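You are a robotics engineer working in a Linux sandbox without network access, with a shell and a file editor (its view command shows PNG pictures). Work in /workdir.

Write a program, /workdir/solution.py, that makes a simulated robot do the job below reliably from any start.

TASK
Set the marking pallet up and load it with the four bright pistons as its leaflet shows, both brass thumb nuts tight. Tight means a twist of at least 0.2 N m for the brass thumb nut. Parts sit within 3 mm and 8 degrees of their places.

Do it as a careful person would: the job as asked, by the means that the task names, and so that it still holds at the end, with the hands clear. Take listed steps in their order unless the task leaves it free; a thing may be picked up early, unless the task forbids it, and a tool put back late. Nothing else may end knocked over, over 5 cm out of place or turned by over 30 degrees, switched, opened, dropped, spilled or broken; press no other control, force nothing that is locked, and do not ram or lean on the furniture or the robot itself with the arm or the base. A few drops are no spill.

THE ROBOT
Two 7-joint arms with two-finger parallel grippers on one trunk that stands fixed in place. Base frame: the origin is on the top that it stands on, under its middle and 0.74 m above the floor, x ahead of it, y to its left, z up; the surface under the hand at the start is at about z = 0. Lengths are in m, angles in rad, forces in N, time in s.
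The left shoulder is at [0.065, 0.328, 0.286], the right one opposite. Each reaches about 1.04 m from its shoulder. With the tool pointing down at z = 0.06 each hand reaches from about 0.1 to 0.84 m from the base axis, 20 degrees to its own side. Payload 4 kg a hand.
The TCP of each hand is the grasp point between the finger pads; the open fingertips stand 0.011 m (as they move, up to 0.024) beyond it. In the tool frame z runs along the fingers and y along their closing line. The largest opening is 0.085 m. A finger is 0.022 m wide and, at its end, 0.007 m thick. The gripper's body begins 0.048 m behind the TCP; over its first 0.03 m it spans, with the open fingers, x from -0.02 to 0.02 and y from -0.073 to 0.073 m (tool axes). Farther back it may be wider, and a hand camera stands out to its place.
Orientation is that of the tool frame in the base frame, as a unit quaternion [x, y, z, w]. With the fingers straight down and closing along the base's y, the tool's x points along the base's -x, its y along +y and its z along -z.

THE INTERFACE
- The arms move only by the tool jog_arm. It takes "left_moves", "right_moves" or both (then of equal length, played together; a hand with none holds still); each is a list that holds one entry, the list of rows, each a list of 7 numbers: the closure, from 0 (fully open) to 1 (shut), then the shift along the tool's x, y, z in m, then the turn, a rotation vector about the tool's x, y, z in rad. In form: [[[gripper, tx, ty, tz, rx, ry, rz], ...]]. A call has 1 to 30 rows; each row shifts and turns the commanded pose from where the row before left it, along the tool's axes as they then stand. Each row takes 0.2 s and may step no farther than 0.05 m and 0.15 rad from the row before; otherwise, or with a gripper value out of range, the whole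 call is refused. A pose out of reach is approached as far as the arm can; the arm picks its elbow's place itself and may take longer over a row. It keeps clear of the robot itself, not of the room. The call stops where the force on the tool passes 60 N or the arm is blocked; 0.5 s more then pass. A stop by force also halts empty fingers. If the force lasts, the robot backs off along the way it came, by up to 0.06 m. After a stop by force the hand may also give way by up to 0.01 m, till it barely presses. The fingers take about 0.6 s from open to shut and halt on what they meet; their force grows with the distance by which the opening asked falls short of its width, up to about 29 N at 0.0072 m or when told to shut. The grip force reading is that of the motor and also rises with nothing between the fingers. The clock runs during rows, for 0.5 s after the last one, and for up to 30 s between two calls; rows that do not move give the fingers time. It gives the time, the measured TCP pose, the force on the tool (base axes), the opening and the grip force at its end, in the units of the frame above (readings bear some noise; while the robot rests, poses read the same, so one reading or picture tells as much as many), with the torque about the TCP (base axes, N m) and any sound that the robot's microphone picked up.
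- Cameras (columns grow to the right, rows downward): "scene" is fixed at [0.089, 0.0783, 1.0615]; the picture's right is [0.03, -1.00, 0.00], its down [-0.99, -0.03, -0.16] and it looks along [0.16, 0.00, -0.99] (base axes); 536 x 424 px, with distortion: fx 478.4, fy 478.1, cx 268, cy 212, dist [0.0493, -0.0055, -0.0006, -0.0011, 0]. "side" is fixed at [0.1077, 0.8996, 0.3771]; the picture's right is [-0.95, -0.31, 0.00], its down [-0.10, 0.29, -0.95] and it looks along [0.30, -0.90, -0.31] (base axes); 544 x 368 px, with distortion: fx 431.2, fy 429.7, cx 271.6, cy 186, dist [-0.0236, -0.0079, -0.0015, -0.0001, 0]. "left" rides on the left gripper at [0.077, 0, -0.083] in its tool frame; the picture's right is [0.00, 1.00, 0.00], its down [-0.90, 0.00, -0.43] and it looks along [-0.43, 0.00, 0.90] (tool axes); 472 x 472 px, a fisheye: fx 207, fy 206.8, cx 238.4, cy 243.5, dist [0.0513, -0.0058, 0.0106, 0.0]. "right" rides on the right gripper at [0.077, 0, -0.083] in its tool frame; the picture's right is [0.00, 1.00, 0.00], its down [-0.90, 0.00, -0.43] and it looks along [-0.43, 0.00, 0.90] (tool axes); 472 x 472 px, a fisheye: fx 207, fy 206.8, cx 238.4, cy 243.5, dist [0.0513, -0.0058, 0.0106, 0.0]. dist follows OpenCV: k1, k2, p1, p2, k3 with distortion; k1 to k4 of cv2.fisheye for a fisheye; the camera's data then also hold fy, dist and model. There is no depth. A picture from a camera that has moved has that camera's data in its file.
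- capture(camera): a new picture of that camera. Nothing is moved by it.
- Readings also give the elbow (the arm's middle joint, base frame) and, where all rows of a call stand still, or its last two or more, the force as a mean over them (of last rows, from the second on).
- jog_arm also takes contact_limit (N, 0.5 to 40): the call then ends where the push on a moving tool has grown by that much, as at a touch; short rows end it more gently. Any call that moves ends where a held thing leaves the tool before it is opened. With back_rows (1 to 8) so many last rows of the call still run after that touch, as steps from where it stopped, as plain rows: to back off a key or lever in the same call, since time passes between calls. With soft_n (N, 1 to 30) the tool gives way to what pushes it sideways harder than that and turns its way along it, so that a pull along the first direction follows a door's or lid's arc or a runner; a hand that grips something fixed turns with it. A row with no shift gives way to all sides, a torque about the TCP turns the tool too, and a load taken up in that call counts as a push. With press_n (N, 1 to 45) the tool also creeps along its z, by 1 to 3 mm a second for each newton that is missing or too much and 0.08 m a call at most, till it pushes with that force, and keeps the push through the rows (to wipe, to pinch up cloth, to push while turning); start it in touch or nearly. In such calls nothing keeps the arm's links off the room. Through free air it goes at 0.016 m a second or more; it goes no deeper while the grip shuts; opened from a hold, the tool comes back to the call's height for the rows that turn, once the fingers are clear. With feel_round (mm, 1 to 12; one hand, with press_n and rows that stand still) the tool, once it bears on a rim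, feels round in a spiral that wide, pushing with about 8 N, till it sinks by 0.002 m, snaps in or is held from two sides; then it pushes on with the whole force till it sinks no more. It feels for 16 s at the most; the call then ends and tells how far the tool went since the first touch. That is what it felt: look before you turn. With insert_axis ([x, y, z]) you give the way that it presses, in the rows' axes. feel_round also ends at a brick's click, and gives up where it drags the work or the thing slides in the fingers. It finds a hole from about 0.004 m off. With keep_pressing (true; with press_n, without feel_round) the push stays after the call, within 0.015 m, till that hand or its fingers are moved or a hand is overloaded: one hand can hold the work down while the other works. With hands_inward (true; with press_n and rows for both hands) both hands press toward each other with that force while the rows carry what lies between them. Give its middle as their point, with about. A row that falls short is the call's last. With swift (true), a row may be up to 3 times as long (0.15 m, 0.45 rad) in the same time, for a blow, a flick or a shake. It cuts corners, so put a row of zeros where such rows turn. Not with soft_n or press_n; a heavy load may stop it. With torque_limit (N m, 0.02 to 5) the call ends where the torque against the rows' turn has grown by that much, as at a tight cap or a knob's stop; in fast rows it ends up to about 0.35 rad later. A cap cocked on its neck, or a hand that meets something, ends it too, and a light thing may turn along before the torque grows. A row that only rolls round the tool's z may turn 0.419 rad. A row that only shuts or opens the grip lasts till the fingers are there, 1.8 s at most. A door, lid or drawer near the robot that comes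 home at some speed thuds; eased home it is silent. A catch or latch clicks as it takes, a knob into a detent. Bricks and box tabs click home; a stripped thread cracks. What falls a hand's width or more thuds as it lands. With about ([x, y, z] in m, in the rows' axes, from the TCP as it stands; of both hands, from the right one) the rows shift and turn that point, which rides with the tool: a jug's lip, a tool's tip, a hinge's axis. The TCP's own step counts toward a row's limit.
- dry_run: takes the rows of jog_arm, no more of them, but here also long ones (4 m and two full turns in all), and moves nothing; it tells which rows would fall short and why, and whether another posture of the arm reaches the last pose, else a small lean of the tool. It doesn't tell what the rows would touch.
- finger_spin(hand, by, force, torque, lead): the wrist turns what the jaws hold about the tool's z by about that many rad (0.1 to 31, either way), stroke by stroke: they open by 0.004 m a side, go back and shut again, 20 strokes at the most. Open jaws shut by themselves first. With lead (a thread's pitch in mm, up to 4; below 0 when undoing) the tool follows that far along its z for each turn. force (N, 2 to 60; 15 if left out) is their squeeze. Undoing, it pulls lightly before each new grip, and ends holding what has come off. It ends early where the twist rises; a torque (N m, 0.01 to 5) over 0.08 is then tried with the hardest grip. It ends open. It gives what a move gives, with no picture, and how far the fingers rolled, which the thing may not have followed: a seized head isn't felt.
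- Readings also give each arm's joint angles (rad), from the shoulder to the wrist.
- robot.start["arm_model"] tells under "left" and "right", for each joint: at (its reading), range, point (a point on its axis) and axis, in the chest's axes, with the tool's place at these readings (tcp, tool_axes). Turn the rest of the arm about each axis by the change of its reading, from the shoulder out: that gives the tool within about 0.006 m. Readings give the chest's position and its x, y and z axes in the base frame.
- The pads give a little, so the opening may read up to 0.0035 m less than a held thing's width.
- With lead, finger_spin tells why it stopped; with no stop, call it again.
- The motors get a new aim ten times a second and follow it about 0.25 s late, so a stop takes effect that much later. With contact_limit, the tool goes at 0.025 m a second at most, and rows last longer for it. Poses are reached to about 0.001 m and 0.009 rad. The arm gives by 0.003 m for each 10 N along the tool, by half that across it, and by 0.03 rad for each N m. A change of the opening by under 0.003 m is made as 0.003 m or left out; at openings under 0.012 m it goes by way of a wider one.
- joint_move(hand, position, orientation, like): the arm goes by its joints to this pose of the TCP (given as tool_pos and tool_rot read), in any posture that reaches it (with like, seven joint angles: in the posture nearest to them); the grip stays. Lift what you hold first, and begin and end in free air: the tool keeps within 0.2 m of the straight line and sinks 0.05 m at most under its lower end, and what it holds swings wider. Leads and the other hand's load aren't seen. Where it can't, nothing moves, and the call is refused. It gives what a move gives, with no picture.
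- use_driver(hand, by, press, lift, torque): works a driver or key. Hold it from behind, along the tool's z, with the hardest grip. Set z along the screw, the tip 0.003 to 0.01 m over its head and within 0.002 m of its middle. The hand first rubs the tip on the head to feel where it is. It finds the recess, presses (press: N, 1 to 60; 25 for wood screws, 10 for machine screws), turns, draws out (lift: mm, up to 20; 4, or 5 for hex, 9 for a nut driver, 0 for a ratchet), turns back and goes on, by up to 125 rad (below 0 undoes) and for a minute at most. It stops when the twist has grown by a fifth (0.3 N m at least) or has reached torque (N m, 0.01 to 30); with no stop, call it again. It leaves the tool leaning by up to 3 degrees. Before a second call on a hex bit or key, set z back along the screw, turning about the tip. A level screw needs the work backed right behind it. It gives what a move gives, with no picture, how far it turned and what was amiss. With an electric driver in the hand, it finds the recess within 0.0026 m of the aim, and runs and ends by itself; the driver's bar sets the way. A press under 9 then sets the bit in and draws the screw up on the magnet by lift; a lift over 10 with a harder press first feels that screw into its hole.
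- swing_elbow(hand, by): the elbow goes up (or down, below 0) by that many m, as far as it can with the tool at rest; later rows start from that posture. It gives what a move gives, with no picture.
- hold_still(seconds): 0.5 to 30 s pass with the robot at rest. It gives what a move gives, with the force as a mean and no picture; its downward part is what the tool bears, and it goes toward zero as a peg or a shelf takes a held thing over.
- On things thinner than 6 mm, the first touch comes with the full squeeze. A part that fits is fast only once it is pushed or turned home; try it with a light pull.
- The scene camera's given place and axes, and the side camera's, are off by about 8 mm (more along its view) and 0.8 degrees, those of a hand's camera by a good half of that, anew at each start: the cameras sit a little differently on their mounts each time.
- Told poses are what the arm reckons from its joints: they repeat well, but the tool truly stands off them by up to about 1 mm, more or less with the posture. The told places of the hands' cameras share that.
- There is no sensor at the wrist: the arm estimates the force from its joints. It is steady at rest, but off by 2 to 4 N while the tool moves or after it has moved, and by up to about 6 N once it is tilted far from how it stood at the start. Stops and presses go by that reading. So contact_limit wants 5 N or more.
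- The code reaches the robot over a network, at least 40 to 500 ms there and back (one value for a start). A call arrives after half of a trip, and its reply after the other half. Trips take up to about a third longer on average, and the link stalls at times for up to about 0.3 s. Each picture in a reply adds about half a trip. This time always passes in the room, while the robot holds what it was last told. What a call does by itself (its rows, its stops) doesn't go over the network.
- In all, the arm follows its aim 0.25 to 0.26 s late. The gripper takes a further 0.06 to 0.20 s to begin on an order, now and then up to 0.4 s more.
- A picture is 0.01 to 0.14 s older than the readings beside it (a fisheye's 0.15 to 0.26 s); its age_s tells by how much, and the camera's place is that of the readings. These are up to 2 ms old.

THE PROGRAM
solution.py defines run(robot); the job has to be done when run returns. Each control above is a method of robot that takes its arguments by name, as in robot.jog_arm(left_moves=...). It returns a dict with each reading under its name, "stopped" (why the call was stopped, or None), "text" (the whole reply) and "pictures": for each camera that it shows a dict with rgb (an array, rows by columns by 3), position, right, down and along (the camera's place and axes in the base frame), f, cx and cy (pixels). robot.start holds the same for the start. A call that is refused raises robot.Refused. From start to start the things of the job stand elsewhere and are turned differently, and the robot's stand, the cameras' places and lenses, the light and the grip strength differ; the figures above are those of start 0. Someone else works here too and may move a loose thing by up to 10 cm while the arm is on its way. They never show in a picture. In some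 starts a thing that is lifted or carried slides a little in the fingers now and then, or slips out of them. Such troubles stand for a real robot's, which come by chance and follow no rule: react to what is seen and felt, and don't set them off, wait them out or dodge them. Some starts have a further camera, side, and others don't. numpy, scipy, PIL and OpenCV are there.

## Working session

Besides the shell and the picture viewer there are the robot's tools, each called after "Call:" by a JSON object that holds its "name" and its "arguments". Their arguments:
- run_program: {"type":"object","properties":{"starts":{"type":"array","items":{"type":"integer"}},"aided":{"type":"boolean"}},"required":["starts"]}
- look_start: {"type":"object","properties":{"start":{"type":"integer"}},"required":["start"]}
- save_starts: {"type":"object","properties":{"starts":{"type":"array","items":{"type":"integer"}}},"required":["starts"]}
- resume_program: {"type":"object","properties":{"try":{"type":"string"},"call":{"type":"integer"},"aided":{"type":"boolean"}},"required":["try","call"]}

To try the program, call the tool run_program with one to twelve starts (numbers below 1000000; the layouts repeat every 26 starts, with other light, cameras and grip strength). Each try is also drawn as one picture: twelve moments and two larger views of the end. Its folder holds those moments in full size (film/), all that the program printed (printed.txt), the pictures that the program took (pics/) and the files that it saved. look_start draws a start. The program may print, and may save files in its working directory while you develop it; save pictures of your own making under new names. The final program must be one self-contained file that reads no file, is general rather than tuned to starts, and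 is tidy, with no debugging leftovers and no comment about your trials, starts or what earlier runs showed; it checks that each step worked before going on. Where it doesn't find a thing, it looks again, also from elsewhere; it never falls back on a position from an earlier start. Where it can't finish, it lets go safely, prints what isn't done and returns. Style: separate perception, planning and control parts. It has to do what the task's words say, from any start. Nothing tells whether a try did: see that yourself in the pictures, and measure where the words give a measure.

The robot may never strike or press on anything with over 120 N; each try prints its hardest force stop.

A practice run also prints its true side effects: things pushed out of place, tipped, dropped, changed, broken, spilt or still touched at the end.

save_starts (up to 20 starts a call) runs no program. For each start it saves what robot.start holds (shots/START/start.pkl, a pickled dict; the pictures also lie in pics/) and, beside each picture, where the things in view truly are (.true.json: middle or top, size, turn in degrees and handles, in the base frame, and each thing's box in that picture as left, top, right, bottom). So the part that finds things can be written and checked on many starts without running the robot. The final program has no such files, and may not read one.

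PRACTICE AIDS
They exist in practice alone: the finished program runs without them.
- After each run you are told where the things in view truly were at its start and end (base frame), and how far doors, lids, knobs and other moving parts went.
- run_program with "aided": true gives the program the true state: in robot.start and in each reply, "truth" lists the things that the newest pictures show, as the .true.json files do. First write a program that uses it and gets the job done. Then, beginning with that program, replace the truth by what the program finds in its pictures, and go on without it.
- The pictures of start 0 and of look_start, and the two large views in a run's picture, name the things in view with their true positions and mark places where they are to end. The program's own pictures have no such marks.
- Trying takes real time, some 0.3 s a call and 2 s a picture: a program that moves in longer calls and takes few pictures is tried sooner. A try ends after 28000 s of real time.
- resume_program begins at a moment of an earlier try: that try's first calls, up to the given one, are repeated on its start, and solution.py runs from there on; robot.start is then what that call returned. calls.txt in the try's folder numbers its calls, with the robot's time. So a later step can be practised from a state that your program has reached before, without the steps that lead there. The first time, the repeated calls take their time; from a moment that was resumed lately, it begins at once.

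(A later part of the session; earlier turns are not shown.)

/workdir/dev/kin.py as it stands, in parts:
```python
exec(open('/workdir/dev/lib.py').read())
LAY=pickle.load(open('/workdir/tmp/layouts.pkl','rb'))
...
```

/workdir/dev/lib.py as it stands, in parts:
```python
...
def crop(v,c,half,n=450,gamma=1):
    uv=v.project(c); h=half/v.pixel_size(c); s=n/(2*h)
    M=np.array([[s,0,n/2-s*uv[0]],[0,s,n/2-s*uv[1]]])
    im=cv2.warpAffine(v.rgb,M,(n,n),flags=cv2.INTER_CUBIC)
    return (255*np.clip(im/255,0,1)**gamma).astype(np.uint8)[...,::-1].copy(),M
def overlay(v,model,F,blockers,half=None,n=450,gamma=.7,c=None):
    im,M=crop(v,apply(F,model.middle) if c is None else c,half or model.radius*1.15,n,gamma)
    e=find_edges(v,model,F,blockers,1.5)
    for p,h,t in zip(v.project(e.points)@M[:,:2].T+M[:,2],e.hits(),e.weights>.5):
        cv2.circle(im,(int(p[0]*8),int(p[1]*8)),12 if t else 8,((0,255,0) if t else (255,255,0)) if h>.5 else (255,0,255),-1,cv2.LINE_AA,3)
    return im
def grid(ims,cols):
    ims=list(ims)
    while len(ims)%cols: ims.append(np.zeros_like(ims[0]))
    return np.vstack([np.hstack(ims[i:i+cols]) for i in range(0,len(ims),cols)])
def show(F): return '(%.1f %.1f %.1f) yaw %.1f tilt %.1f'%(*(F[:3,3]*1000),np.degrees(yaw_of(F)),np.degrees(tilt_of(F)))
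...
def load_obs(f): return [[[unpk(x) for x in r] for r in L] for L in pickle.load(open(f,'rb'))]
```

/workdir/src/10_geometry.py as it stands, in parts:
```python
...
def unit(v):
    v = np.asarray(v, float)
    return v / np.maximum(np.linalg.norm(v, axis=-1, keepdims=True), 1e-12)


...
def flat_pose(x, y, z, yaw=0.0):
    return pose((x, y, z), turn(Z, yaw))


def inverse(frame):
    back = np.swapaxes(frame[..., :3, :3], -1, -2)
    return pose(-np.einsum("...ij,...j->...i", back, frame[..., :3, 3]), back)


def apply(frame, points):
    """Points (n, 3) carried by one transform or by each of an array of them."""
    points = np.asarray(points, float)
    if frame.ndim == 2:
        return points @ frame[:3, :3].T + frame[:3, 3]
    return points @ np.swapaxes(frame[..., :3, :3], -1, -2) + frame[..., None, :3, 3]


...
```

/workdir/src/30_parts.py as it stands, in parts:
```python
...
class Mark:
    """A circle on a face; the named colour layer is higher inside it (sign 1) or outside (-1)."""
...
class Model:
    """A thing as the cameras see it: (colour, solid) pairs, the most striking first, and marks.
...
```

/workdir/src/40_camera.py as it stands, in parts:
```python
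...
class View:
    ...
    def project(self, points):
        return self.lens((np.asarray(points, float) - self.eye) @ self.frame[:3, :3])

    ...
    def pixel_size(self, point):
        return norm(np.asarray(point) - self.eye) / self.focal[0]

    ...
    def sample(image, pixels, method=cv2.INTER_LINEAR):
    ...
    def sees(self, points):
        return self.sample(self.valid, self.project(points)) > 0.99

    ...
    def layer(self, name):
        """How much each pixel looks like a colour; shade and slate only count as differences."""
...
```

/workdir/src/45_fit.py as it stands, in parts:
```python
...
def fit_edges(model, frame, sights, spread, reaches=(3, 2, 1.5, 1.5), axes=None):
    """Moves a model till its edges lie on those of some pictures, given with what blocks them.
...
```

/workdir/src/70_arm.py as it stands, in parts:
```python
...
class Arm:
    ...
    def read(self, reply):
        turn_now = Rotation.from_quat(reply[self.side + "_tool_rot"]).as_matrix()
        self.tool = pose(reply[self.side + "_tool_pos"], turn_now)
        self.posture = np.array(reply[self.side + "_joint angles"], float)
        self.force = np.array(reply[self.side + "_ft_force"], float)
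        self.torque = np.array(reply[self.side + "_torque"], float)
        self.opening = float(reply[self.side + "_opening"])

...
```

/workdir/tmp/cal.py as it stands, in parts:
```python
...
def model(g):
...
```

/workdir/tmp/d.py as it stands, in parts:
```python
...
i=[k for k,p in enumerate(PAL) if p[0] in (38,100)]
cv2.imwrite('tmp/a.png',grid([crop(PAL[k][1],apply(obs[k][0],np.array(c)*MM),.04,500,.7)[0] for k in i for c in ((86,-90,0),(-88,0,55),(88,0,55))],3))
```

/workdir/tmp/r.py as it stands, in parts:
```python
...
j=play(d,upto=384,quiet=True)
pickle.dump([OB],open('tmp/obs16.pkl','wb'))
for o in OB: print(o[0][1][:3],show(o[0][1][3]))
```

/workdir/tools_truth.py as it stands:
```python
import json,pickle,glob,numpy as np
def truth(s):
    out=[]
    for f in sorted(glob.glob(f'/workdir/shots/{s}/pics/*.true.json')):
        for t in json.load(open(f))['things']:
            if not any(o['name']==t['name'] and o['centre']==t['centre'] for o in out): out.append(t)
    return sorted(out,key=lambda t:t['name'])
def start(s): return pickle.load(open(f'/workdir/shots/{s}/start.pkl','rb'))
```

View /workdir/tmp/leaf10.png

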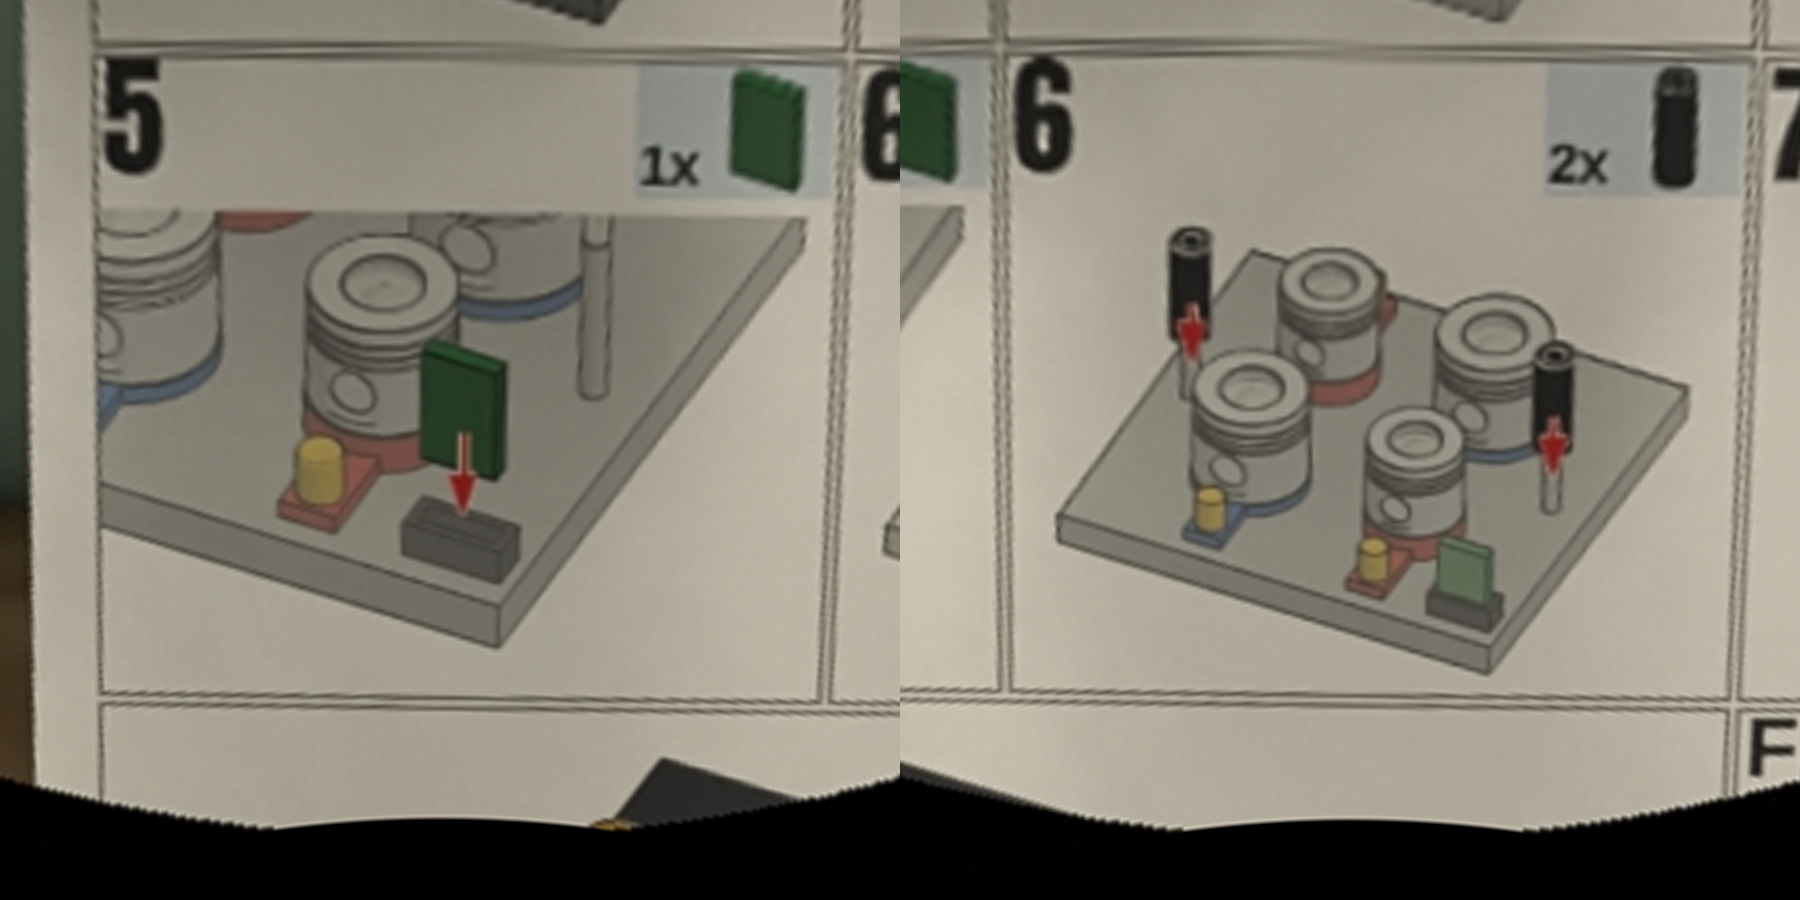

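```bash
cd /workdir && ls runs/017_start17 | head -50; tail -c 6000 runs/017_start17/printed.txt; ls -la tmp/leaf*.png; cat tmp/leaf.py
```

```text
calls.txt
film
film.png
log_01.pkl
log_02.pkl
log_03.pkl
pics
printed.txt
solution.py
state_297.pkl
state_319.pkl
state_340.pkl
state_344.pkl
state_367.pkl
state_370.pkl
state_394.pkl
state_414.pkl
state_437.pkl
 0.2 -0.2] vs goal d [0.4 0.1 0.3] r [ 0.1 -0.2 -0.2]
     pallet sup 0.91 n 61 d [ 0.8 -0.2 -0.1] r [ 0.  -0.  -0.1]
  #414 l jog_a  [351.6  58.2 151.4] e[-0.6  0.2 -0.3] F[-0.9 -0.5 -0.5] op 21.5 t 677 
== STATE 414 thumb nut
== PICK thumb nut (486.9 313.6 20.0) yaw 0.8 tilt 0.0 sc 0.90 gr 0.58 S left cost 0.4 pitch 0 goal 0.3s
  #415 l joint  [486.5 313.8 120.6] e F[-0.5 -0.8  0.3] op 21.5 t 680 
  #416 l jog_a  [487.3 313.7 120.7] e[ 0.4  0.1 -0.1] F[-0.7 -0.4  0.1] op 52.5 t 682 
  #417 capture
     focus thumb nut (485.8 314.2 20.0) yaw 0.6 tilt 0.0 sc 0.93 gr 0.91 S d [-1.1  0.6  0. ] r [ 0.   0.  -0.2]
  #418 l jog_a  [486.  314.5 120.6] e[ 0.2  0.3 -0.2] F[-0.6 -0.2  0. ] op 52.5 t 683 
  #419 l jog_a {'contact_limit': 9} [485.7 314.3  50.3] e[-0.1  0.1 -0.5] F[-0.3  0.4  0.2] op 52.5 t 686 
  #420 capture
     focus thumb nut (486.1 314.2 20.0) yaw 1.8 tilt 0.0 sc 0.97 gr 0.61 S d [0.4 0.1 0. ] r [-0.   0.   1.1]
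  #421 l jog_a  [485.9 314.3  50.5] e[ 0.1  0.1 -0.3] F[-0.2  0.4  0.4] op 26.6 t 688 
  #422 l jog_a  [485.7 314.  151. ] e[-0.1 -0.2  0.2] F[-0.4  0.8 -2.1] op 26.6 t 690 
== PUT (348.9 145.4 73.5) yaw 2.2 tilt 0.0 cost 0.3
  #423 l joint  [348.3 145.2 150.5] e F[-0.2  2.2 -0.2] op 26.6 t 693 
  #424 l jog_a  [348.5 145.5 150.2] e[-0.3 -0.2 -0.1] F[-0.2  2.2 -0.3] op 26.6 t 694 
  #425 capture
     held sup 0.86 n 66 shift [0.4 0.5 0.4] rot [-0.   0.2 -0. ]
     pallet sup 0.90 n 173 d [-0.4  0.2  0.1] r [-0. -0.  0.]
  #426 l jog_a  [348.5 145.5 150.3] e[-0.   0.2  0. ] F[-0.2  2.3 -0.3] op 26.6 t 695 
  #427 l jog_a  [348.  145.8 127.3] e[-0.5  0.5 -0.4] F[-1.4  0.3  0.9] op 26.6 t 696 
  #428 capture
     held sup 0.85 n 66 shift [ 0.1 -0.1  0. ] rot [ 0.   0.4 -0. ]
     pallet sup 0.94 n 167 d [-0.2  0.1  0.2] r [-0.  -0.   0.1]
  #429 l jog_a  [348.2 145.7 122.6] e[-0.4  0.2 -0.1] F[-0.6  0.   1.1] op 26.6 t 697 
  #430 l jog_a {'contact_limit': 6} [348.6 145.2 114.9] e[ 0.  -0.3  0.2] F[0.4 0.  1.6] op 26.6 t 699 
  #431 l finge {'by': 25, 'force': 15, 'torque': 0.32, 'lead': 1.25} [348.9 145.7 110.7] e F[-0.4  0.8  0.4] op 41.1 t 764 fingers rolled: 17.977 | strokes: 6
  #432 l finge {'by': 25, 'force': 15, 'torque': 0.32, 'lead': 1.25} [349.1 145.8 107.8] e F[-0.9  0.1  1.2] op 39.2 t 824 fingers rolled: 13.788 | strokes: 5
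  #433 l finge {'by': 25, 'force': 15, 'torque': 0.32, 'lead': 1.25} [348.1 145.7 105. ] e F[0.  0.6 0.1] op 39.6 t 890 fingers rolled: 11.694 | strokes: 6 | stopped: the twist at the wrist rose to the torque asked for
  #434 l jog_a  [348.1 145.7 105. ] e[0. 0. 0.] F[0.1 0.5 0.2] op 35.5 t 891 
  #435 l jog_a  [348.1 146.3 155.7] e[0.  0.6 0.7] F[-0.6  0.1 -0.9] op 35.5 t 893 
  #436 capture
     seated thumb nut (348.8 146.5 73.8) yaw 71.9 tilt 0.1 sc 0.79 gr 0.88 S vs release d [0.7 0.4 0.3] r [-0.1 -0.  -0. ] vs goal d [-0.8 -0.1  0.3] r [ 0.1 -0.   0. ]
     pallet sup 0.97 n 158 d [-0.6  0.2 -0.1] r [0. 0. 0.]
  #437 l jog_a  [348.1 146.3 155.5] e[0.  0.6 0.5] F[-0.6  0.2 -0.8] op 35.5 t 894 
== STATE 437 thumb nut
== PICK thumb nut (486.4 370.0 20.0) yaw 3.1 tilt 0.0 sc 0.85 gr 0.53 S left cost 0.5 pitch 0 goal 0.3s
  #438 l joint  [486.8 370.4 120.8] e F[-1.3 -1.4 -0.6] op 35.5 t 898 
  #439 l jog_a  [486.  369.6 120.7] e[-0.4 -0.4 -0.1] F[-0.9 -0.6 -0.7] op 52.5 t 899 
  #440 capture
     focus thumb nut (486.5 369.9 20.0) yaw 3.3 tilt 0.0 sc 0.96 gr 0.90 S d [ 0.1 -0.1  0. ] r [ 0.  -0.   0.2]
  #441 l jog_a  [486.  369.6 120.7] e[-0.5 -0.3 -0.1] F[-0.8 -0.6 -0.7] op 52.5 t 900 
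  #442 l jog_a {'contact_limit': 9} [486.7 369.7  50.3] e[ 0.2 -0.2 -0.5] F[-1.8  0.8  1.5] op 52.5 t 904 
  #443 capture
     focus thumb nut (486.2 369.9 20.0) yaw 3.2 tilt 0.0 sc 0.93 gr 0.61 S d [-0.3  0.1  0. ] r [ 0.  -0.  -0.1]
  #444 l jog_a  [486.8 369.7  50.4] e[ 0.3 -0.2 -0.4] F[-1.7  0.7  1.4] op 26.6 t 906 
  #445 l jog_a  [486.6 369.8 150.6] e[ 0.1 -0.1 -0.2] F[-1.   0.4 -1. ] op 26.6 t 908 
== PUT (356.0 -29.9 73.5) yaw -72.7 tilt 0.0 cost 0.5
  #446 l joint  [356.2 -29.6 149.8] e F[-0.5  2.  -0.5] op 26.6 t 911 
  #447 l jog_a  [356.4 -29.6 149.6] e[ 0.5  0.3 -0.7] F[-0.5  2.  -0.5] op 26.6 t 912 
  #448 capture
     held sup 0.77 n 75 shift [0.2 0.8 0.4] rot [ 0.1  0.2 -0. ]
     pallet sup 0.97 n 153 d [-0.1 -0.3  0.2] r [-0.  0. -0.]
  #449 l jog_a  [356.4 -30.6 150.5] e[0.5 0.1 0.2] F[-0.8  2.  -0.9] op 26.6 t 913 
  #450 l jog_a  [355.8 -30.2 127.6] e[-0.1  0.5 -0.1] F[-0.6  1.2  1. ] op 26.6 t 914 
  #451 capture
     held sup 0.82 n 64 shift [ 0.1 -0.5 -0.4] rot [0.1 0.2 0. ]
     pallet sup 0.98 n 148 d [ 0.  -0.1  0.2] r [-0.  0.  0.]
  #452 l jog_a  [356.  -30.3 122.4] e[ 0.1 -0.   0.1] F[-0.4  0.5  0.7] op 26.6 t 915 
  #453 l jog_a {'contact_limit': 6} [356.1 -30.3 113.9] e[ 0.2 -0.  -0.4] F[-0.5  0.7  0.7] op 26.6 t 917 
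  #454 l finge {'by': 25, 'force': 15, 'torque': 0.32, 'lead': 1.25} [355.7 -30.3 111.8] e F[-0.9  1.3 -0.4] op 41.1 t 977 fingers rolled: 13.963 | strokes: 5
  #455 l finge {'by': 25, 'force': 15, 'torque': 0.32, 'lead': 1.25} [356.  -30.1 108.6] e F[-1.3  0.2  0.7] op 39.2 t 1048 fingers rolled: 15.708 | strokes: 6
  #456 l finge {'by': 25, 'force': 15, 'torque': 0.32, 'lead': 1.25} [355.6 -29.7 106.7] e F[-0.6  0.9 -0.1] op 39.6 t 1110 fingers rolled: 9.425 | strokes: 6 | stopped: the twist at the wrist rose to the torque asked for
  #457 l jog_a  [355.6 -29.7 106.6] e[ 0.   0.  -0.1] F[-0.6  0.9 -0.1] op 35.5 t 1111 
  #458 l jog_a  [355.5 -29.7 157.5] e[-0.1  0.   0.8] F[-1.1  0.4 -1.8] op 35.5 t 1112 
  #459 capture
     seated thumb nut (355.9 -30.4 73.9) yaw 20.2 tilt 0.1 sc 0.79 gr 0.88 S vs release d [-0.1 -0.5  0.4] r [ 0.1 -0.  -0. ] vs goal d [0.5 0.  0.4] r [ 0.   0.1 -0. ]
     pallet sup 0.70 n 154 d [ 1.8  1.6 -0.5] r [-0.   0.  -1.4]
  #460 l jog_a  [355.4 -29.5 157. ] e[-0.2  0.2  0.3] F[-1.1  0.4 -1.8] op 35.5 t 1113 
  #461 l joint  [521.2 341.7 326.4] e F[-0.7 -1.1 -0.8] op 35.5 t 1116 
  #462 l joint  [307.1 623.6 497.1] e F[ 0.5 -0.6 -1.1] op 35.5 t 1119 
real 622 s cpu 15 s calls 462
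-rw-r--r-- 1 agent agent 1369334 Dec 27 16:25 tmp/leaf00.png
-rw-r--r-- 1 agent agent 1368271 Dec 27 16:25 tmp/leaf02.png
-rw-r--r-- 1 agent agent 1316033 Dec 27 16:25 tmp/leaf10.png
-rw-r--r-- 1 agent agent 1331429 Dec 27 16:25 tmp/leaf12.png
-rw-r--r-- 1 agent agent 1182952 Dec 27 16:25 tmp/leaf20.png
import sys; sys.path.insert(0,'dev')
from base import *
b = np.array([0.535, 0, 0.005]); t = np.array([0.70, 0, 0.266]); up=(t-b)/np.linalg.norm(t-b)
for i, v in enumerate([0.74, 0.45, 0.2]):
    ys = [0.21, 0.11, 0.01, -0.09]
    if i == 1: ys = ys[::-1]
    if i == 2: ys = [0.165, -0.04]
    out=[]
    for j, y in enumerate(ys):
        C=Cam(pickle.load(open(f'runs/004_start0/leaf_{i}_{j}.pkl','rb'))['pic'])
        c = b + (t - b)*v + [0, y, 0]
        g=np.linspace(-.06,.06,900)
        U,V=np.meshgrid(g,g)
        P=c+U[...,None]*np.array([0,-1,0])-V[...,None]*up
        uv=C.project(P).astype(np.float32)
        out.append(cv2.remap(C.rgb,uv[...,0],uv[...,1],cv2.INTER_CUBIC)[...,::-1])
    if i==1: out=out[::-1]
    for k in range(0,len(out),2): cv2.imwrite(f'tmp/leaf{i}{k}.png',np.hstack(out[k:k+2]))
```

```bash
cd /workdir && cat > tmp/t.py <<'EOF'
exec(open('/workdir/dev/lib.py').read())
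ims=[]
for f in ('tmp/obs16.pkl','tmp/obs17.pkl'):
    for L in load_obs(f):
        for (n,how,k,F),v,b in L:
            if STEPS[k] is KEY:
                side=np.sign(apply(inverse(F),v.eye)[1])
                im=crop(v,apply(F,KEY.model.middle),0.03,300,.7)[0]
                cv2.putText(im,'%d %s %.2f'%(n,how,unit(apply(inverse(F),v.eye))[1]),(5,20),0,.6,(0,0,255),2); ims.append(im); print(n,how,show(F),v.eye)
cv2.imwrite('tmp/a.png',grid(ims[:20],5))
EOF
python3 tmp/t.py; grep -n "lot tag" -r shots/0/pics/*.true.json | head -2 | cut -c1-300; python3 -c "
import sys; sys.path.insert(0,'/workdir')
from tools_truth import truth
for s in range(26):
    T=truth(s); print(s,[(t['name'],[round(x,3) for x in t['centre']],t['yaw']) for t in T if t['name'] in('lot tag','marking pallet')])
"
```

```text
278 loose (460.4 242.1 20.0) yaw 89.7 tilt 0.0 [0.459 0.32  0.218]
281 loose (460.4 241.6 20.0) yaw 89.4 tilt 0.0 [0.459 0.319 0.148]
286 held (269.4 -32.2 120.1) yaw 91.9 tilt 0.2 [0.264 0.045 0.248]
289 held (271.9 -31.8 37.0) yaw 92.0 tilt 0.2 [0.266 0.045 0.165]
296 seated (272.2 -31.6 18.1) yaw 92.3 tilt 0.2 [0.265 0.043 0.194]
0 [('marking pallet', [0.34, 0.066, 0.045], -91.0)]
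1 [('marking pallet', [0.357, 0.253, 0.045], -88.0)]
2 [('marking pallet', [0.293, 0.508, 0.045], -179.0)]
3 [('marking pallet', [0.278, 0.596, 0.045], 177.0)]
4 [('marking pallet', [0.359, 0.269, 0.045], -92.0)]
5 [('marking pallet', [0.299, 0.214, 0.045], -90.0)]
6 [('marking pallet', [0.245, 0.46, 0.045], -90.0)]
7 [('marking pallet', [0.287, 0.07, 0.045], -89.0)]
8 [('marking pallet', [0.355, 0.366, 0.045], -95.0)]
9 [('marking pallet', [0.249, 0.561, 0.045], -3.0)]
10 [('marking pallet', [0.379, 0.355, 0.045], -93.0)]
11 [('marking pallet', [0.345, 0.26, 0.045], -90.0)]
12 [('marking pallet', [0.306, 0.304, 0.045], -93.0)]
13 [('marking pallet', [0.286, 0.613, 0.045], -96.0)]
14 [('marking pallet', [0.343, 0.569, 0.045], -94.0)]
15 [('marking pallet', [0.409, 0.346, 0.045], 6.0)]
16 [('marking pallet', [0.35, 0.153, 0.045], -172.0)]
17 [('marking pallet', [0.352, 0.058, 0.045], -88.0)]
18 [('marking pallet', [0.345, 0.06, 0.045], -90.0)]
19 [('marking pallet', [0.345, 0.36, 0.045], -90.0)]
20 [('marking pallet', [0.359, 0.058, 0.045], -91.0)]
21 [('marking pallet', [0.3, 0.516, 0.045], -92.0)]
22 [('marking pallet', [0.386, 0.068, 0.045], -87.0)]
23 [('marking pallet', [0.363, 0.055, 0.045], -87.0)]
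24 [('marking pallet', [0.319, 0.619, 0.045], -88.0)]
25 [('marking pallet', [0.345, 0.313, 0.045], 177.0)]
```

View /workdir/tmp/a.png

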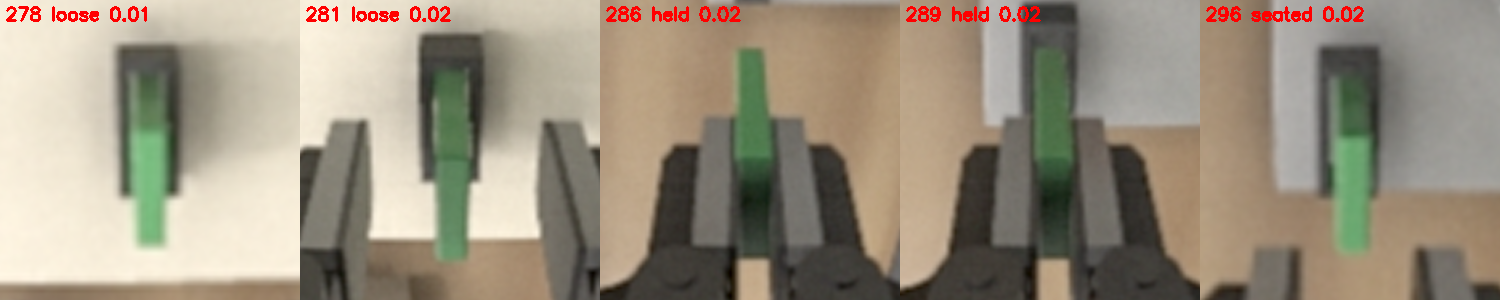

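```bash
cd /workdir && cat > tmp/t.py <<'EOF'
exec(open('/workdir/dev/lib.py').read())
ims=[]
K0=flat_pose(.4604,.2419,.02,np.pi/2); K1=flat_pose(.2722,-.0316,.018,np.radians(92))
rows=[]
for f in ('tmp/obs12.pkl','tmp/obs16.pkl','tmp/obs17.pkl'):
    seen=set()
    for L in load_obs(f):
        for r in L:
            vs=[x for x in r if isinstance(x,View)]
            if not vs: continue
            v=vs[0]; key=v.eye.round(4).tobytes()
            if key in seen: continue
            seen.add(key)
            for F in (K0,K1):
                c=apply(F,KEY.model.middle)
                if not v.sees(c): continue
                if v.sample(v.layer('green'),v.project(c))<.3 and v.sample(v.layer('green'),v.project(c+[0,0,.012]))<.3: continue
                s=unit(apply(inverse(F),v.eye))[1]
                rows.append((s/v.pixel_size(c),v,c,F is K0))
rows.sort(key=lambda r:r[0])
for s,v,c,k in rows[:5]+rows[-5:]:
    im=crop(v,c,0.03,300,.7)[0]; cv2.putText(im,'%.0f %s'%(s,'kit' if k else 'pal'),(5,20),0,.6,(0,0,255),2); ims.append(im)
cv2.imwrite('tmp/a.png',grid(ims,5))
EOF
python3 tmp/t.py
```

```text
(no output)
```

View /workdir/tmp/a.png

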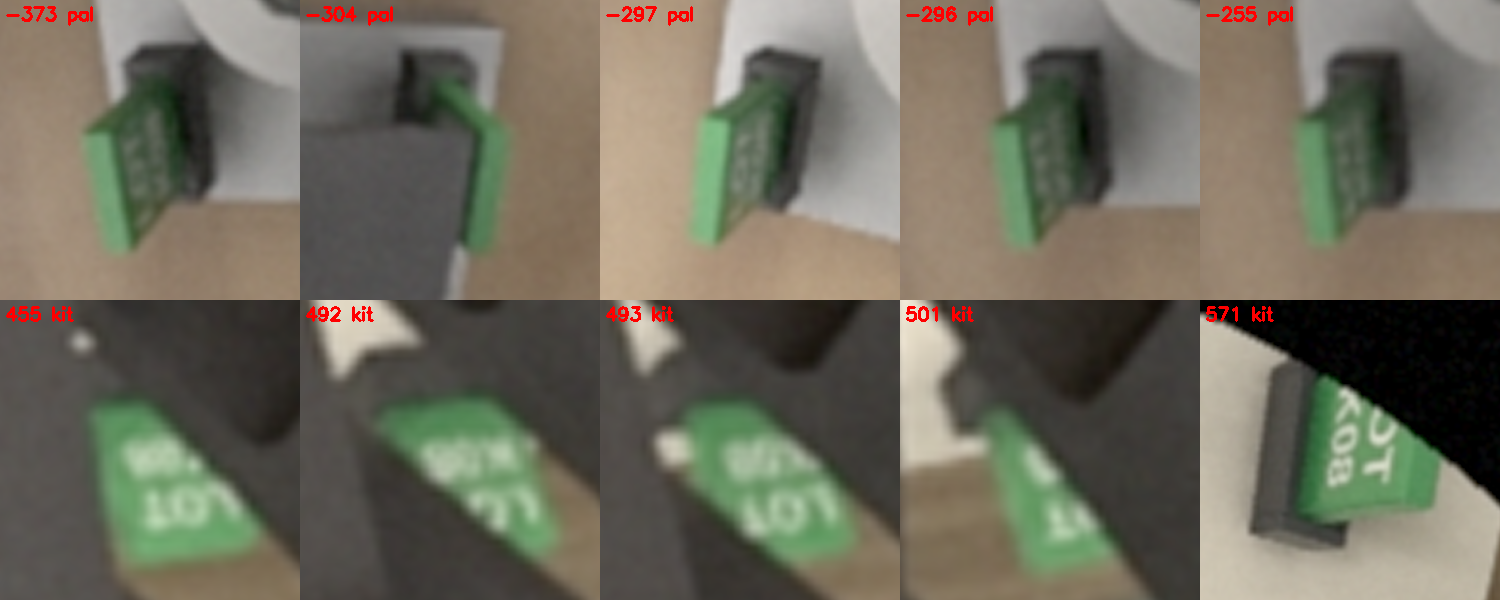

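```bash
cd /workdir; grep -n -B4 -A6 "left the tool\|thud\|slipped" runs/*/printed.txt | cut -c1-230 | head -120; grep -n "held sup" runs/01[2-7]*/printed.txt | cut -c1-140 | awk '{print}' | head -70
```

```text
runs/007_start10/printed.txt-98-left go [0.272 0.136 0.112] err [0.2 0.  0.2] [ 0.002  0.001 -0.004] F [-1.5  0.7  0.7] op 0.0692 t 192.3 
runs/007_start10/printed.txt-99-left go [0.272 0.136 0.042] err [ 0.1 -0.2 -0.2] [ 0.004  0.001 -0.004] F [-0.2  1.1  0.4] op 0.0692 t 194.0 
runs/007_start10/printed.txt-100-left go [0.272 0.136 0.042] err [-0.1 -0.1 -0.4] [ 0.004  0.001 -0.004] F [-0.5  1.6  0.4] op 0.044 t 195.8 
runs/007_start10/printed.txt-101-left go [0.272 0.136 0.122] err [-0.1  0.3  0. ] [ 0.004  0.001 -0.004] F [ 0.3  0.2 -1. ] op 0.044 t 197.2 
runs/007_start10/printed.txt:102:left go [0.272 0.136 0.2  ] err [ 0.2  0.4 -0.2] [ 0.001 -0.002 -0.004] F [-0.8  1.6 -0.2] op 0.0096 t 198.5 heard: thud | stopped in row 2 (left hand): the held thing left the tool; the commanded 
runs/007_start10/printed.txt-103-left jump [0.4  0.42 0.31] err [0.3 0.3 0. ] [ 0.001 -0.001 -0.006] F [0.7 1.9 1.5] op 0.0 t 202.5 
runs/007_start10/printed.txt-104-    q [-0.209  0.113  0.061  1.728 -0.007  1.299 -1.295] asked [-0.261  0.116  0.001  1.726 -0.     1.3   -1.308]
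runs/007_start10/printed.txt-105-left go [0.4   0.305 0.305] err [-0.4 -1.2  0.1] [ 0.003  0.    -0.003] F [-0.3 -0.3 -0.3] op 0.0 t 203.8 
runs/007_start10/printed.txt-106-left go [0.4   0.33  0.325] err [0.5 0.2 0.5] [-0.002 -0.    -0.   ] F [-2.9  2.9  4.8] op 0.0 t 206.0 
runs/007_start10/printed.txt-107-    q [-0.6    0.393  0.061  1.758 -0.731  1.684 -0.723] pred [-0.562  0.391  0.112  1.761 -0.739  1.696 -0.706]
runs/007_start10/printed.txt-108-left go [0.4   0.33  0.305] err [0.5 0.6 0.4] [-0.001 -0.004  0.001] F [-0.9  1.1  0.5] op 0.0 t 208.1 
--
runs/014_start17/printed.txt-181-     focus index pin (431.9 103.2 29.7) yaw -82.3 tilt 93.4 sc 0.83 gr 0.64 L d [-0.4 -2.  -0.7] r [ 0.5  2.1 -0. ]
runs/014_start17/printed.txt-182-  #225 l jog_a  [409.1  95.5  46.3] e[-0.4  0.3 -0.9] F[0.5 1.8 0.5] op 40.3 t 412 
runs/014_start17/printed.txt-183-  #226 l jog_a  [410.1  97.9  48.9] e[0.6 2.7 1.7] F[1.2 4.4 5.1] op 25.5 t 413 
runs/014_start17/printed.txt-184-  #227 l jog_a  [410.2  97.9  49. ] e[0.7 2.7 1.8] F[ 1.1  0.7 -0.4] op 25.5 t 414 
runs/014_start17/printed.txt:185:  #228 l jog_a  [354.4  79.3  90.1] e[0.2 0.5 0.2] F[ 0.9  0.6 -1.1] op 23.3 t 416 stopped in row 3: the held thing left the tool; the commanded pose is now the measured one
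runs/014_start17/printed.txt-186-== STATE 228 index pin
runs/014_start17/printed.txt-187-== PICK index pin (431.9 103.2 29.7) yaw -82.3 tilt 93.4 sc 0.83 gr 0.64 L left cost 9.2 pitch 60 goal 2.4s
runs/014_start17/printed.txt-188-  #229 l joint  [354.2  80.  220.1] e F[ 1.1  0.2 -2.2] op 23.3 t 421 
runs/014_start17/printed.txt-189-  #230 l joint  [154.4  48.4  90. ] e F[-0.1  1.2 -0.1] op 23.3 t 424 
runs/014_start17/printed.txt-190-  #231 l joint  [230.8 -85.9 122.5] e F[-0.1  1.2  1.7] op 23.3 t 428 
runs/014_start17/printed.txt-191-  #232 l joint  [375.5  96.2 136.8] e F[ 1.1 -1.4  0.2] op 23.3 t 432 
runs/012_start17/printed.txt:79:     held sup 0.77 n 219 shift [-1.2 -0.5 -0.3] rot [ 0.4 -0.7 -0.4]
runs/012_start17/printed.txt:84:     held sup 0.81 n 218 shift [-0.2  0.2 -0.2] rot [0.2 0.1 0.1]
runs/012_start17/printed.txt:112:     held sup 0.76 n 219 shift [-0.4  0.1  0.1] rot [ 0.2 -0.9  0. ]
runs/012_start17/printed.txt:117:     held sup 0.77 n 219 shift [ 0.   0.1 -0.5] rot [ 0.2 -0.2  0.2]
runs/012_start17/printed.txt:143:     held sup 0.80 n 191 shift [-0.3  0.3 -0. ] rot [ 0.2 -0.5  0.4]
runs/012_start17/printed.txt:148:     held sup 0.70 n 190 shift [-0.4 -0.1 -0.2] rot [ 0.1 -0.4 -0.3]
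runs/012_start17/printed.txt:174:     held sup 0.81 n 183 shift [-1.   0.5  0.6] rot [-0.4 -1.2  0.7]
runs/012_start17/printed.txt:179:     held sup 0.70 n 178 shift [ 0.6 -0.  -0.5] rot [-0.1  2.8  0.6]
runs/012_start17/printed.txt:205:     held sup 0.78 n 55 shift [-2.2  1.   1.4] rot [ 0.1 -8.8  0. ]
runs/012_start17/printed.txt:210:     held sup 0.83 n 39 shift [ 0.2 -0.6  0.1] rot [-0.1  1.6  0. ]
runs/012_start17/printed.txt:240:     held sup 0.78 n 37 shift [-2.4  0.6  3.1] rot [ 0.1 -3.5  0.1]
runs/012_start17/printed.txt:245:     held sup 0.82 n 38 shift [-0.1 -0.4 -0.1] rot [ 0.1 -0.2  0.1]
runs/012_start17/printed.txt:278:     held sup 0.80 n 48 shift [-1.   0.6  4.7] rot [ 0.   0.7 -0.4]
runs/012_start17/printed.txt:283:     held sup 0.85 n 41 shift [-0.6 -0.4  0.6] rot [ 0.1  0.8 -1.4]
runs/012_start17/printed.txt:317:     held sup 0.79 n 40 shift [-0.6  0.6 -1. ] rot [ 0.   0.5 -0. ]
runs/012_start17/printed.txt:322:     held sup 0.83 n 54 shift [-0.   0.3 -0.5] rot [ 0.2 -1.1  0. ]
runs/012_start17/printed.txt:356:     held sup 0.84 n 37 shift [-0.9  0.2  1.1] rot [ 0.  -1.9  0. ]
runs/012_start17/printed.txt:361:     held sup 0.82 n 41 shift [ 0.3  0.5 -0.4] rot [-0.1 -0.6 -0.2]
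runs/012_start17/printed.txt:389:     held sup 0.88 n 48 shift [-2.   0.7  0.2] rot [ 0.4 -4.3  0.6]
runs/012_start17/printed.txt:394:     held sup 0.84 n 40 shift [-0.5 -0.2  0.5] rot [-0.  -1.7 -0. ]
runs/012_start17/printed.txt:420:     held sup 0.82 n 37 shift [-1.9  0.8  0.2] rot [-0.1 -3.2 -0.2]
runs/012_start17/printed.txt:425:     held sup 0.87 n 38 shift [-0.2 -0.   0.5] rot [-0.2 -2.2 -0.4]
runs/012_start17/printed.txt:453:     held sup 0.83 n 54 shift [-1.3  0.9  2.9] rot [ 0.2 -3.   0.3]
runs/012_start17/printed.txt:458:     held sup 0.85 n 50 shift [-0.4 -0.2  0.1] rot [ 0.1 -0.5  0.1]
runs/013_start17/printed.txt:17:     held sup 0.88 n 53 shift [-0.2  0.6  1. ] rot [-0.1 -0.9 -0. ]
runs/013_start17/printed.txt:22:     held sup 0.88 n 65 shift [ 0.2  0.5 -0.3] rot [ 0.2  0.2 -0.1]
runs/013_start17/printed.txt:55:     held sup 0.65 n 51 shift [-0.3  0.1 -0.1] rot [ 0.   0.5 -0. ]
runs/013_start17/printed.txt:60:     held sup 0.73 n 51 shift [-0.1 -0.2  0.2] rot [ 0.1  0.2 -0.1]
runs/013_start17/printed.txt:93:     held sup 0.86 n 46 shift [-0.   0.3 -0.1] rot [ 0.  -0.1  0. ]
runs/013_start17/printed.txt:98:     held sup 0.76 n 73 shift [-0.5 -0.3  7.9] rot [  0.1 -30.4  -0.2]
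runs/013_start17/printed.txt:133:     held sup 0.77 n 47 shift [-0.1  0.2  1. ] rot [ 0.  -0.7  0. ]
runs/013_start17/printed.txt:138:     held sup 0.83 n 49 shift [0.2 0.3 0.3] rot [ 0.1 -0.1  0. ]
runs/013_start17/printed.txt:172:     held sup 0.89 n 61 shift [0.  0.7 1.5] rot [ 0.2 -0.8  0.1]
runs/013_start17/printed.txt:177:     held sup 0.81 n 46 shift [ 0.3 -0.2 -0.6] rot [-0.  -0.1 -0. ]
runs/014_start17/printed.txt:17:     held sup 0.85 n 64 shift [-0.1  0.9  0.8] rot [-0.3 -0.9 -0. ]
runs/014_start17/printed.txt:22:     held sup 0.87 n 66 shift [ 0.3 -0.1  0.1] rot [ 0.2  0.1 -0.1]
runs/014_start17/printed.txt:52:     held sup 0.71 n 51 shift [-0.1  0.3  0.4] rot [ 0.   0.4 -0. ]
runs/014_start17/printed.txt:57:     held sup 0.60 n 50 shift [-0.2 -0.5 -0.2] rot [ 0.1  0.3 -0.1]
runs/014_start17/printed.txt:86:     held sup 0.75 n 74 shift [-0.6  0.1  7.9] rot [ -0.1 -30.7  -0.7]
runs/014_start17/printed.txt:91:     held sup 0.73 n 73 shift [ 0.2 -0.7 -0.3] rot [ 0.  -0.9  0. ]
runs/014_start17/printed.txt:123:     held sup 0.34 n 46 shift [ 0.1 -0.1 -0.1] rot [ 0.   0.3 -0. ]
runs/014_start17/printed.txt:128:     held sup 0.25 n 51 shift [ 0.  -0.6  0.2] rot [-0.   0.4  0. ]
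runs/015_start17/printed.txt:17:     held sup 0.70 n 50 shift [-0.1 -0.5  0.4] rot [-0.1 -0.2  0. ]
runs/015_start17/printed.txt:22:     held sup 0.72 n 47 shift [0.  0.2 0.3] rot [-0.1  0.2  0. ]
runs/015_start17/printed.txt:51:     held sup 0.64 n 47 shift [-0.2 -0.5 -0.6] rot [-0.  -0.6  0. ]
runs/015_start17/printed.txt:56:     held sup 0.59 n 47 shift [-0.1  0.1  0.2] rot [-0.  -0.1  0. ]
runs/015_start17/printed.txt:86:     held sup 0.82 n 249 shift [ 0.2 -0.5 -0. ] rot [ 0.2 -0.7  0. ]
runs/015_start17/printed.txt:91:     held sup 0.73 n 249 shift [-0.1  0.  -0.1] rot [ 0.1  0.1 -0. ]
runs/016_start17/printed.txt:17:     held sup 0.82 n 254 shift [ 0.  -0.3 -0.1] rot [-0.1 -0.8 -0.1]
runs/016_start17/printed.txt:22:     held sup 0.72 n 254 shift [-0.2  0.  -0.2] rot [-0.  0. -0.]
runs/016_start17/printed.txt:48:     held sup 0.80 n 234 shift [-0.4 -0.1 -0.5] rot [ 0.3 -0.6  0. ]
runs/016_start17/printed.txt:53:     held sup 0.82 n 234 shift [ 0.1 -0.   0.1] rot [-0.   0.1  0. ]
runs/016_start17/printed.txt:79:     held sup 0.81 n 210 shift [ 0.4  0.6 -0.7] rot [-0.  -1.5 -0. ]
runs/016_start17/printed.txt:84:     held sup 0.74 n 209 shift [0.1 0.  0.1] rot [0.1 0.1 0. ]
runs/016_start17/printed.txt:110:     held sup 0.79 n 204 shift [-0.2 -0.2 -0.5] rot [-0.1 -0.7 -0. ]
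runs/016_start17/printed.txt:115:     held sup 0.68 n 203 shift [-0.2 -0.4 -0.2] rot [-0.1  0.   0. ]
runs/016_start17/printed.txt:141:     held sup 0.69 n 60 shift [-0.1  0.1  0. ] rot [ 0.1 -0.   0.2]
runs/016_start17/printed.txt:146:     held sup 0.86 n 68 shift [ 0.2  0.1 -0.4] rot [0.1 0.1 0.3]
runs/016_start17/printed.txt:174:     held sup 0.70 n 97 shift [-0.1  0.5  1.7] rot [ 0.3  0.1 -0. ]
runs/016_start17/printed.txt:179:     held sup 0.72 n 86 shift [-0.3 -0.3 -0. ] rot [ 0.1  0.1 -0. ]
runs/016_start17/printed.txt:208:     held sup 0.46 n 89 shift [-0.2  0.5  1.2] rot [ 0.1 -0.1 -0. ]
runs/016_start17/printed.txt:213:     held sup 0.63 n 85 shift [-0.  -0.4  0.3] rot [-0.1  0.4  0. ]
runs/016_start17/printed.txt:240:     held sup 0.66 n 83 shift [-0.5  0.6 -0.7] rot [-0.1 -0.4 -0. ]
runs/016_start17/printed.txt:245:     held sup 0.64 n 84 shift [-0.3 -0.2  0.6] rot [-0.1  0.4  0. ]
runs/016_start17/printed.txt:274:     held sup 0.74 n 80 shift [-0.3  0.4  0.3] rot [-0.4  0.6  0.1]
runs/016_start17/printed.txt:279:     held sup 0.68 n 80 shift [-0.4 -0.1  0.3] rot [-0.1  0.3  0. ]
runs/017_start17/printed.txt:17:     held sup 0.60 n 83 shift [0.  0.2 0.5] rot [ 0.2  0.1 -0. ]
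runs/017_start17/printed.txt:22:     held sup 0.55 n 93 shift [-0.1  0.3  0.7] rot [ 0.1  0.1 -0. ]
runs/017_start17/printed.txt:51:     held sup 0.45 n 101 shift [0.1 0.8 0.5] rot [-0.2  0.1  0. ]
runs/017_start17/printed.txt:56:     held sup 0.57 n 88 shift [ 0.  -0.2  0.1] rot [ 0.   0.2 -0. ]
```

```bash
cd /workdir && cat > tmp/t.py <<'EOF'
exec(open('/workdir/dev/lib.py').read())
import copy
def sup(gate):
    global SLEEVE
    m=Model([(gate, rod(17.6, (0, SLEEVE_HEIGHT)))], [Mark(8.9, (0, 0, SLEEVE_HEIGHT))])
    out=[]
    for f in ('tmp/obs16.pkl','tmp/obs17.pkl'):
        for L in load_obs(f):
            for (n,how,k,F),v,b in L:
                if STEPS[k] is SLEEVE:
                    fit=fit_edges(m,F,[(v,b)],(1,1,.5,.3,.3,1),(3,2,1.5))
                    out.append((n,how,fit.support,fit.counts[0],v,fit.frame,b,m))
    return out
A,B=sup('dark'),sup('shade')
for a,b in zip(A,B): print(a[0],a[1],'%.2f %.2f n %d'%(a[2],b[2],a[3]),show(b[5]))
bad=sorted(B,key=lambda b:b[2])[:10]
cv2.imwrite('tmp/a.png',grid([overlay(b[4],b[7],b[5],b[6],n=330) for b in bad],5))
EOF
python3 tmp/t.py
```

```text
278 loose 0.86 0.89 n 128 (437.7 321.8 19.9) yaw -1.2 tilt 0.5
278 loose 0.82 0.82 n 113 (438.1 370.1 19.7) yaw 0.5 tilt 0.1
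281 loose 0.68 0.83 n 126 (438.8 321.9 20.5) yaw -1.2 tilt 0.1
300 loose 0.86 0.92 n 113 (438.6 321.6 19.4) yaw -1.3 tilt 0.1
300 loose 0.86 0.94 n 115 (438.8 369.8 19.5) yaw -0.0 tilt 0.2
303 loose 0.88 0.92 n 128 (439.1 369.9 20.0) yaw -0.6 tilt 0.4
308 held 0.69 0.86 n 97 (349.1 146.0 118.6) yaw -57.7 tilt 0.6
311 held 0.70 0.86 n 86 (348.3 143.0 96.8) yaw -57.6 tilt 0.4
318 seated 0.63 0.89 n 102 (349.5 145.5 17.2) yaw -58.0 tilt 0.5
322 loose 0.89 0.94 n 122 (438.3 321.7 19.7) yaw -1.5 tilt 0.3
325 loose 0.86 0.94 n 124 (438.7 321.8 19.8) yaw -1.5 tilt 0.3
325 loose 0.83 0.84 n 102 (349.0 144.0 17.5) yaw -58.0 tilt 0.3
330 held 0.46 0.75 n 88 (356.5 -33.6 118.8) yaw -42.9 tilt 0.2
333 held 0.63 0.84 n 83 (355.4 -30.1 97.0) yaw -42.9 tilt 0.6
339 seated 0.85 0.92 n 109 (355.9 -30.4 17.7) yaw -42.9 tilt 0.4
343 loose 0.64 0.92 n 99 (349.3 145.7 17.1) yaw -57.2 tilt 0.5
346 loose 0.55 0.86 n 109 (349.4 145.8 17.7) yaw -56.4 tilt 0.4
351 held 0.67 0.82 n 83 (350.2 145.2 120.8) yaw -57.6 tilt 0.4
354 held 0.63 0.82 n 84 (349.2 142.3 96.3) yaw -57.6 tilt 0.7
361 seated 0.65 0.90 n 102 (348.6 144.9 17.3) yaw -57.5 tilt 0.5
365 loose 0.77 0.88 n 105 (348.9 145.1 17.4) yaw -57.3 tilt 0.4
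368 loose 0.61 0.87 n 120 (348.6 145.1 17.8) yaw -57.3 tilt 0.3
373 held 0.73 0.87 n 79 (349.8 142.2 119.6) yaw -57.8 tilt 1.0
376 held 0.65 0.85 n 79 (348.5 141.9 96.8) yaw -57.9 tilt 0.8
383 seated 0.69 0.86 n 103 (349.8 145.2 17.2) yaw -57.8 tilt 0.3
300 loose 0.85 0.91 n 115 (438.5 321.6 19.5) yaw -1.2 tilt 0.1
300 loose 0.82 0.94 n 116 (438.6 369.5 19.5) yaw 0.4 tilt 0.4
303 loose 0.86 0.92 n 120 (438.7 370.1 19.7) yaw 0.5 tilt 0.3
308 held 0.60 0.83 n 84 (348.7 145.6 119.0) yaw -57.9 tilt 0.4
311 held 0.54 0.82 n 96 (348.9 145.3 95.9) yaw -57.9 tilt 0.5
318 seated 0.46 0.89 n 96 (349.1 145.0 17.4) yaw -57.9 tilt 0.4
322 loose 0.89 0.95 n 121 (438.5 321.8 19.7) yaw -1.2 tilt 0.2
325 loose 0.82 0.94 n 119 (438.5 322.0 19.7) yaw -1.1 tilt 0.3
330 held 0.45 0.84 n 101 (356.6 -30.1 118.8) yaw -57.6 tilt 0.2
333 held 0.57 0.84 n 88 (355.5 -30.0 96.3) yaw -57.6 tilt 0.3
339 seated 0.83 0.90 n 98 (355.5 -30.5 18.0) yaw -57.6 tilt 0.1
349 loose 0.45 0.89 n 96 (348.9 144.8 17.7) yaw -57.6 tilt 0.3
352 loose 0.42 0.86 n 100 (348.7 145.2 17.6) yaw -57.5 tilt 0.4
357 held 0.54 0.80 n 82 (349.1 145.5 119.7) yaw -57.5 tilt 0.3
360 held 0.59 0.84 n 84 (349.3 145.5 95.5) yaw -57.5 tilt 0.1
366 seated 0.45 0.90 n 96 (348.6 145.3 17.5) yaw -57.5 tilt 0.1
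373 loose 0.89 0.96 n 37 (348.5 145.6 18.0) yaw 0.0 tilt 0.0
376 loose 0.68 0.87 n 94 (348.3 145.2 17.8) yaw -0.1 tilt 0.1
379 loose 0.53 0.85 n 100 (348.5 145.1 18.1) yaw -0.1 tilt 0.2
384 held 0.63 0.86 n 83 (349.1 144.7 119.8) yaw 2.2 tilt 0.2
387 held 0.63 0.82 n 82 (348.6 145.8 96.1) yaw 2.3 tilt 0.0
393 seated 0.62 0.89 n 98 (349.1 145.9 17.5) yaw 2.2 tilt 0.2
```

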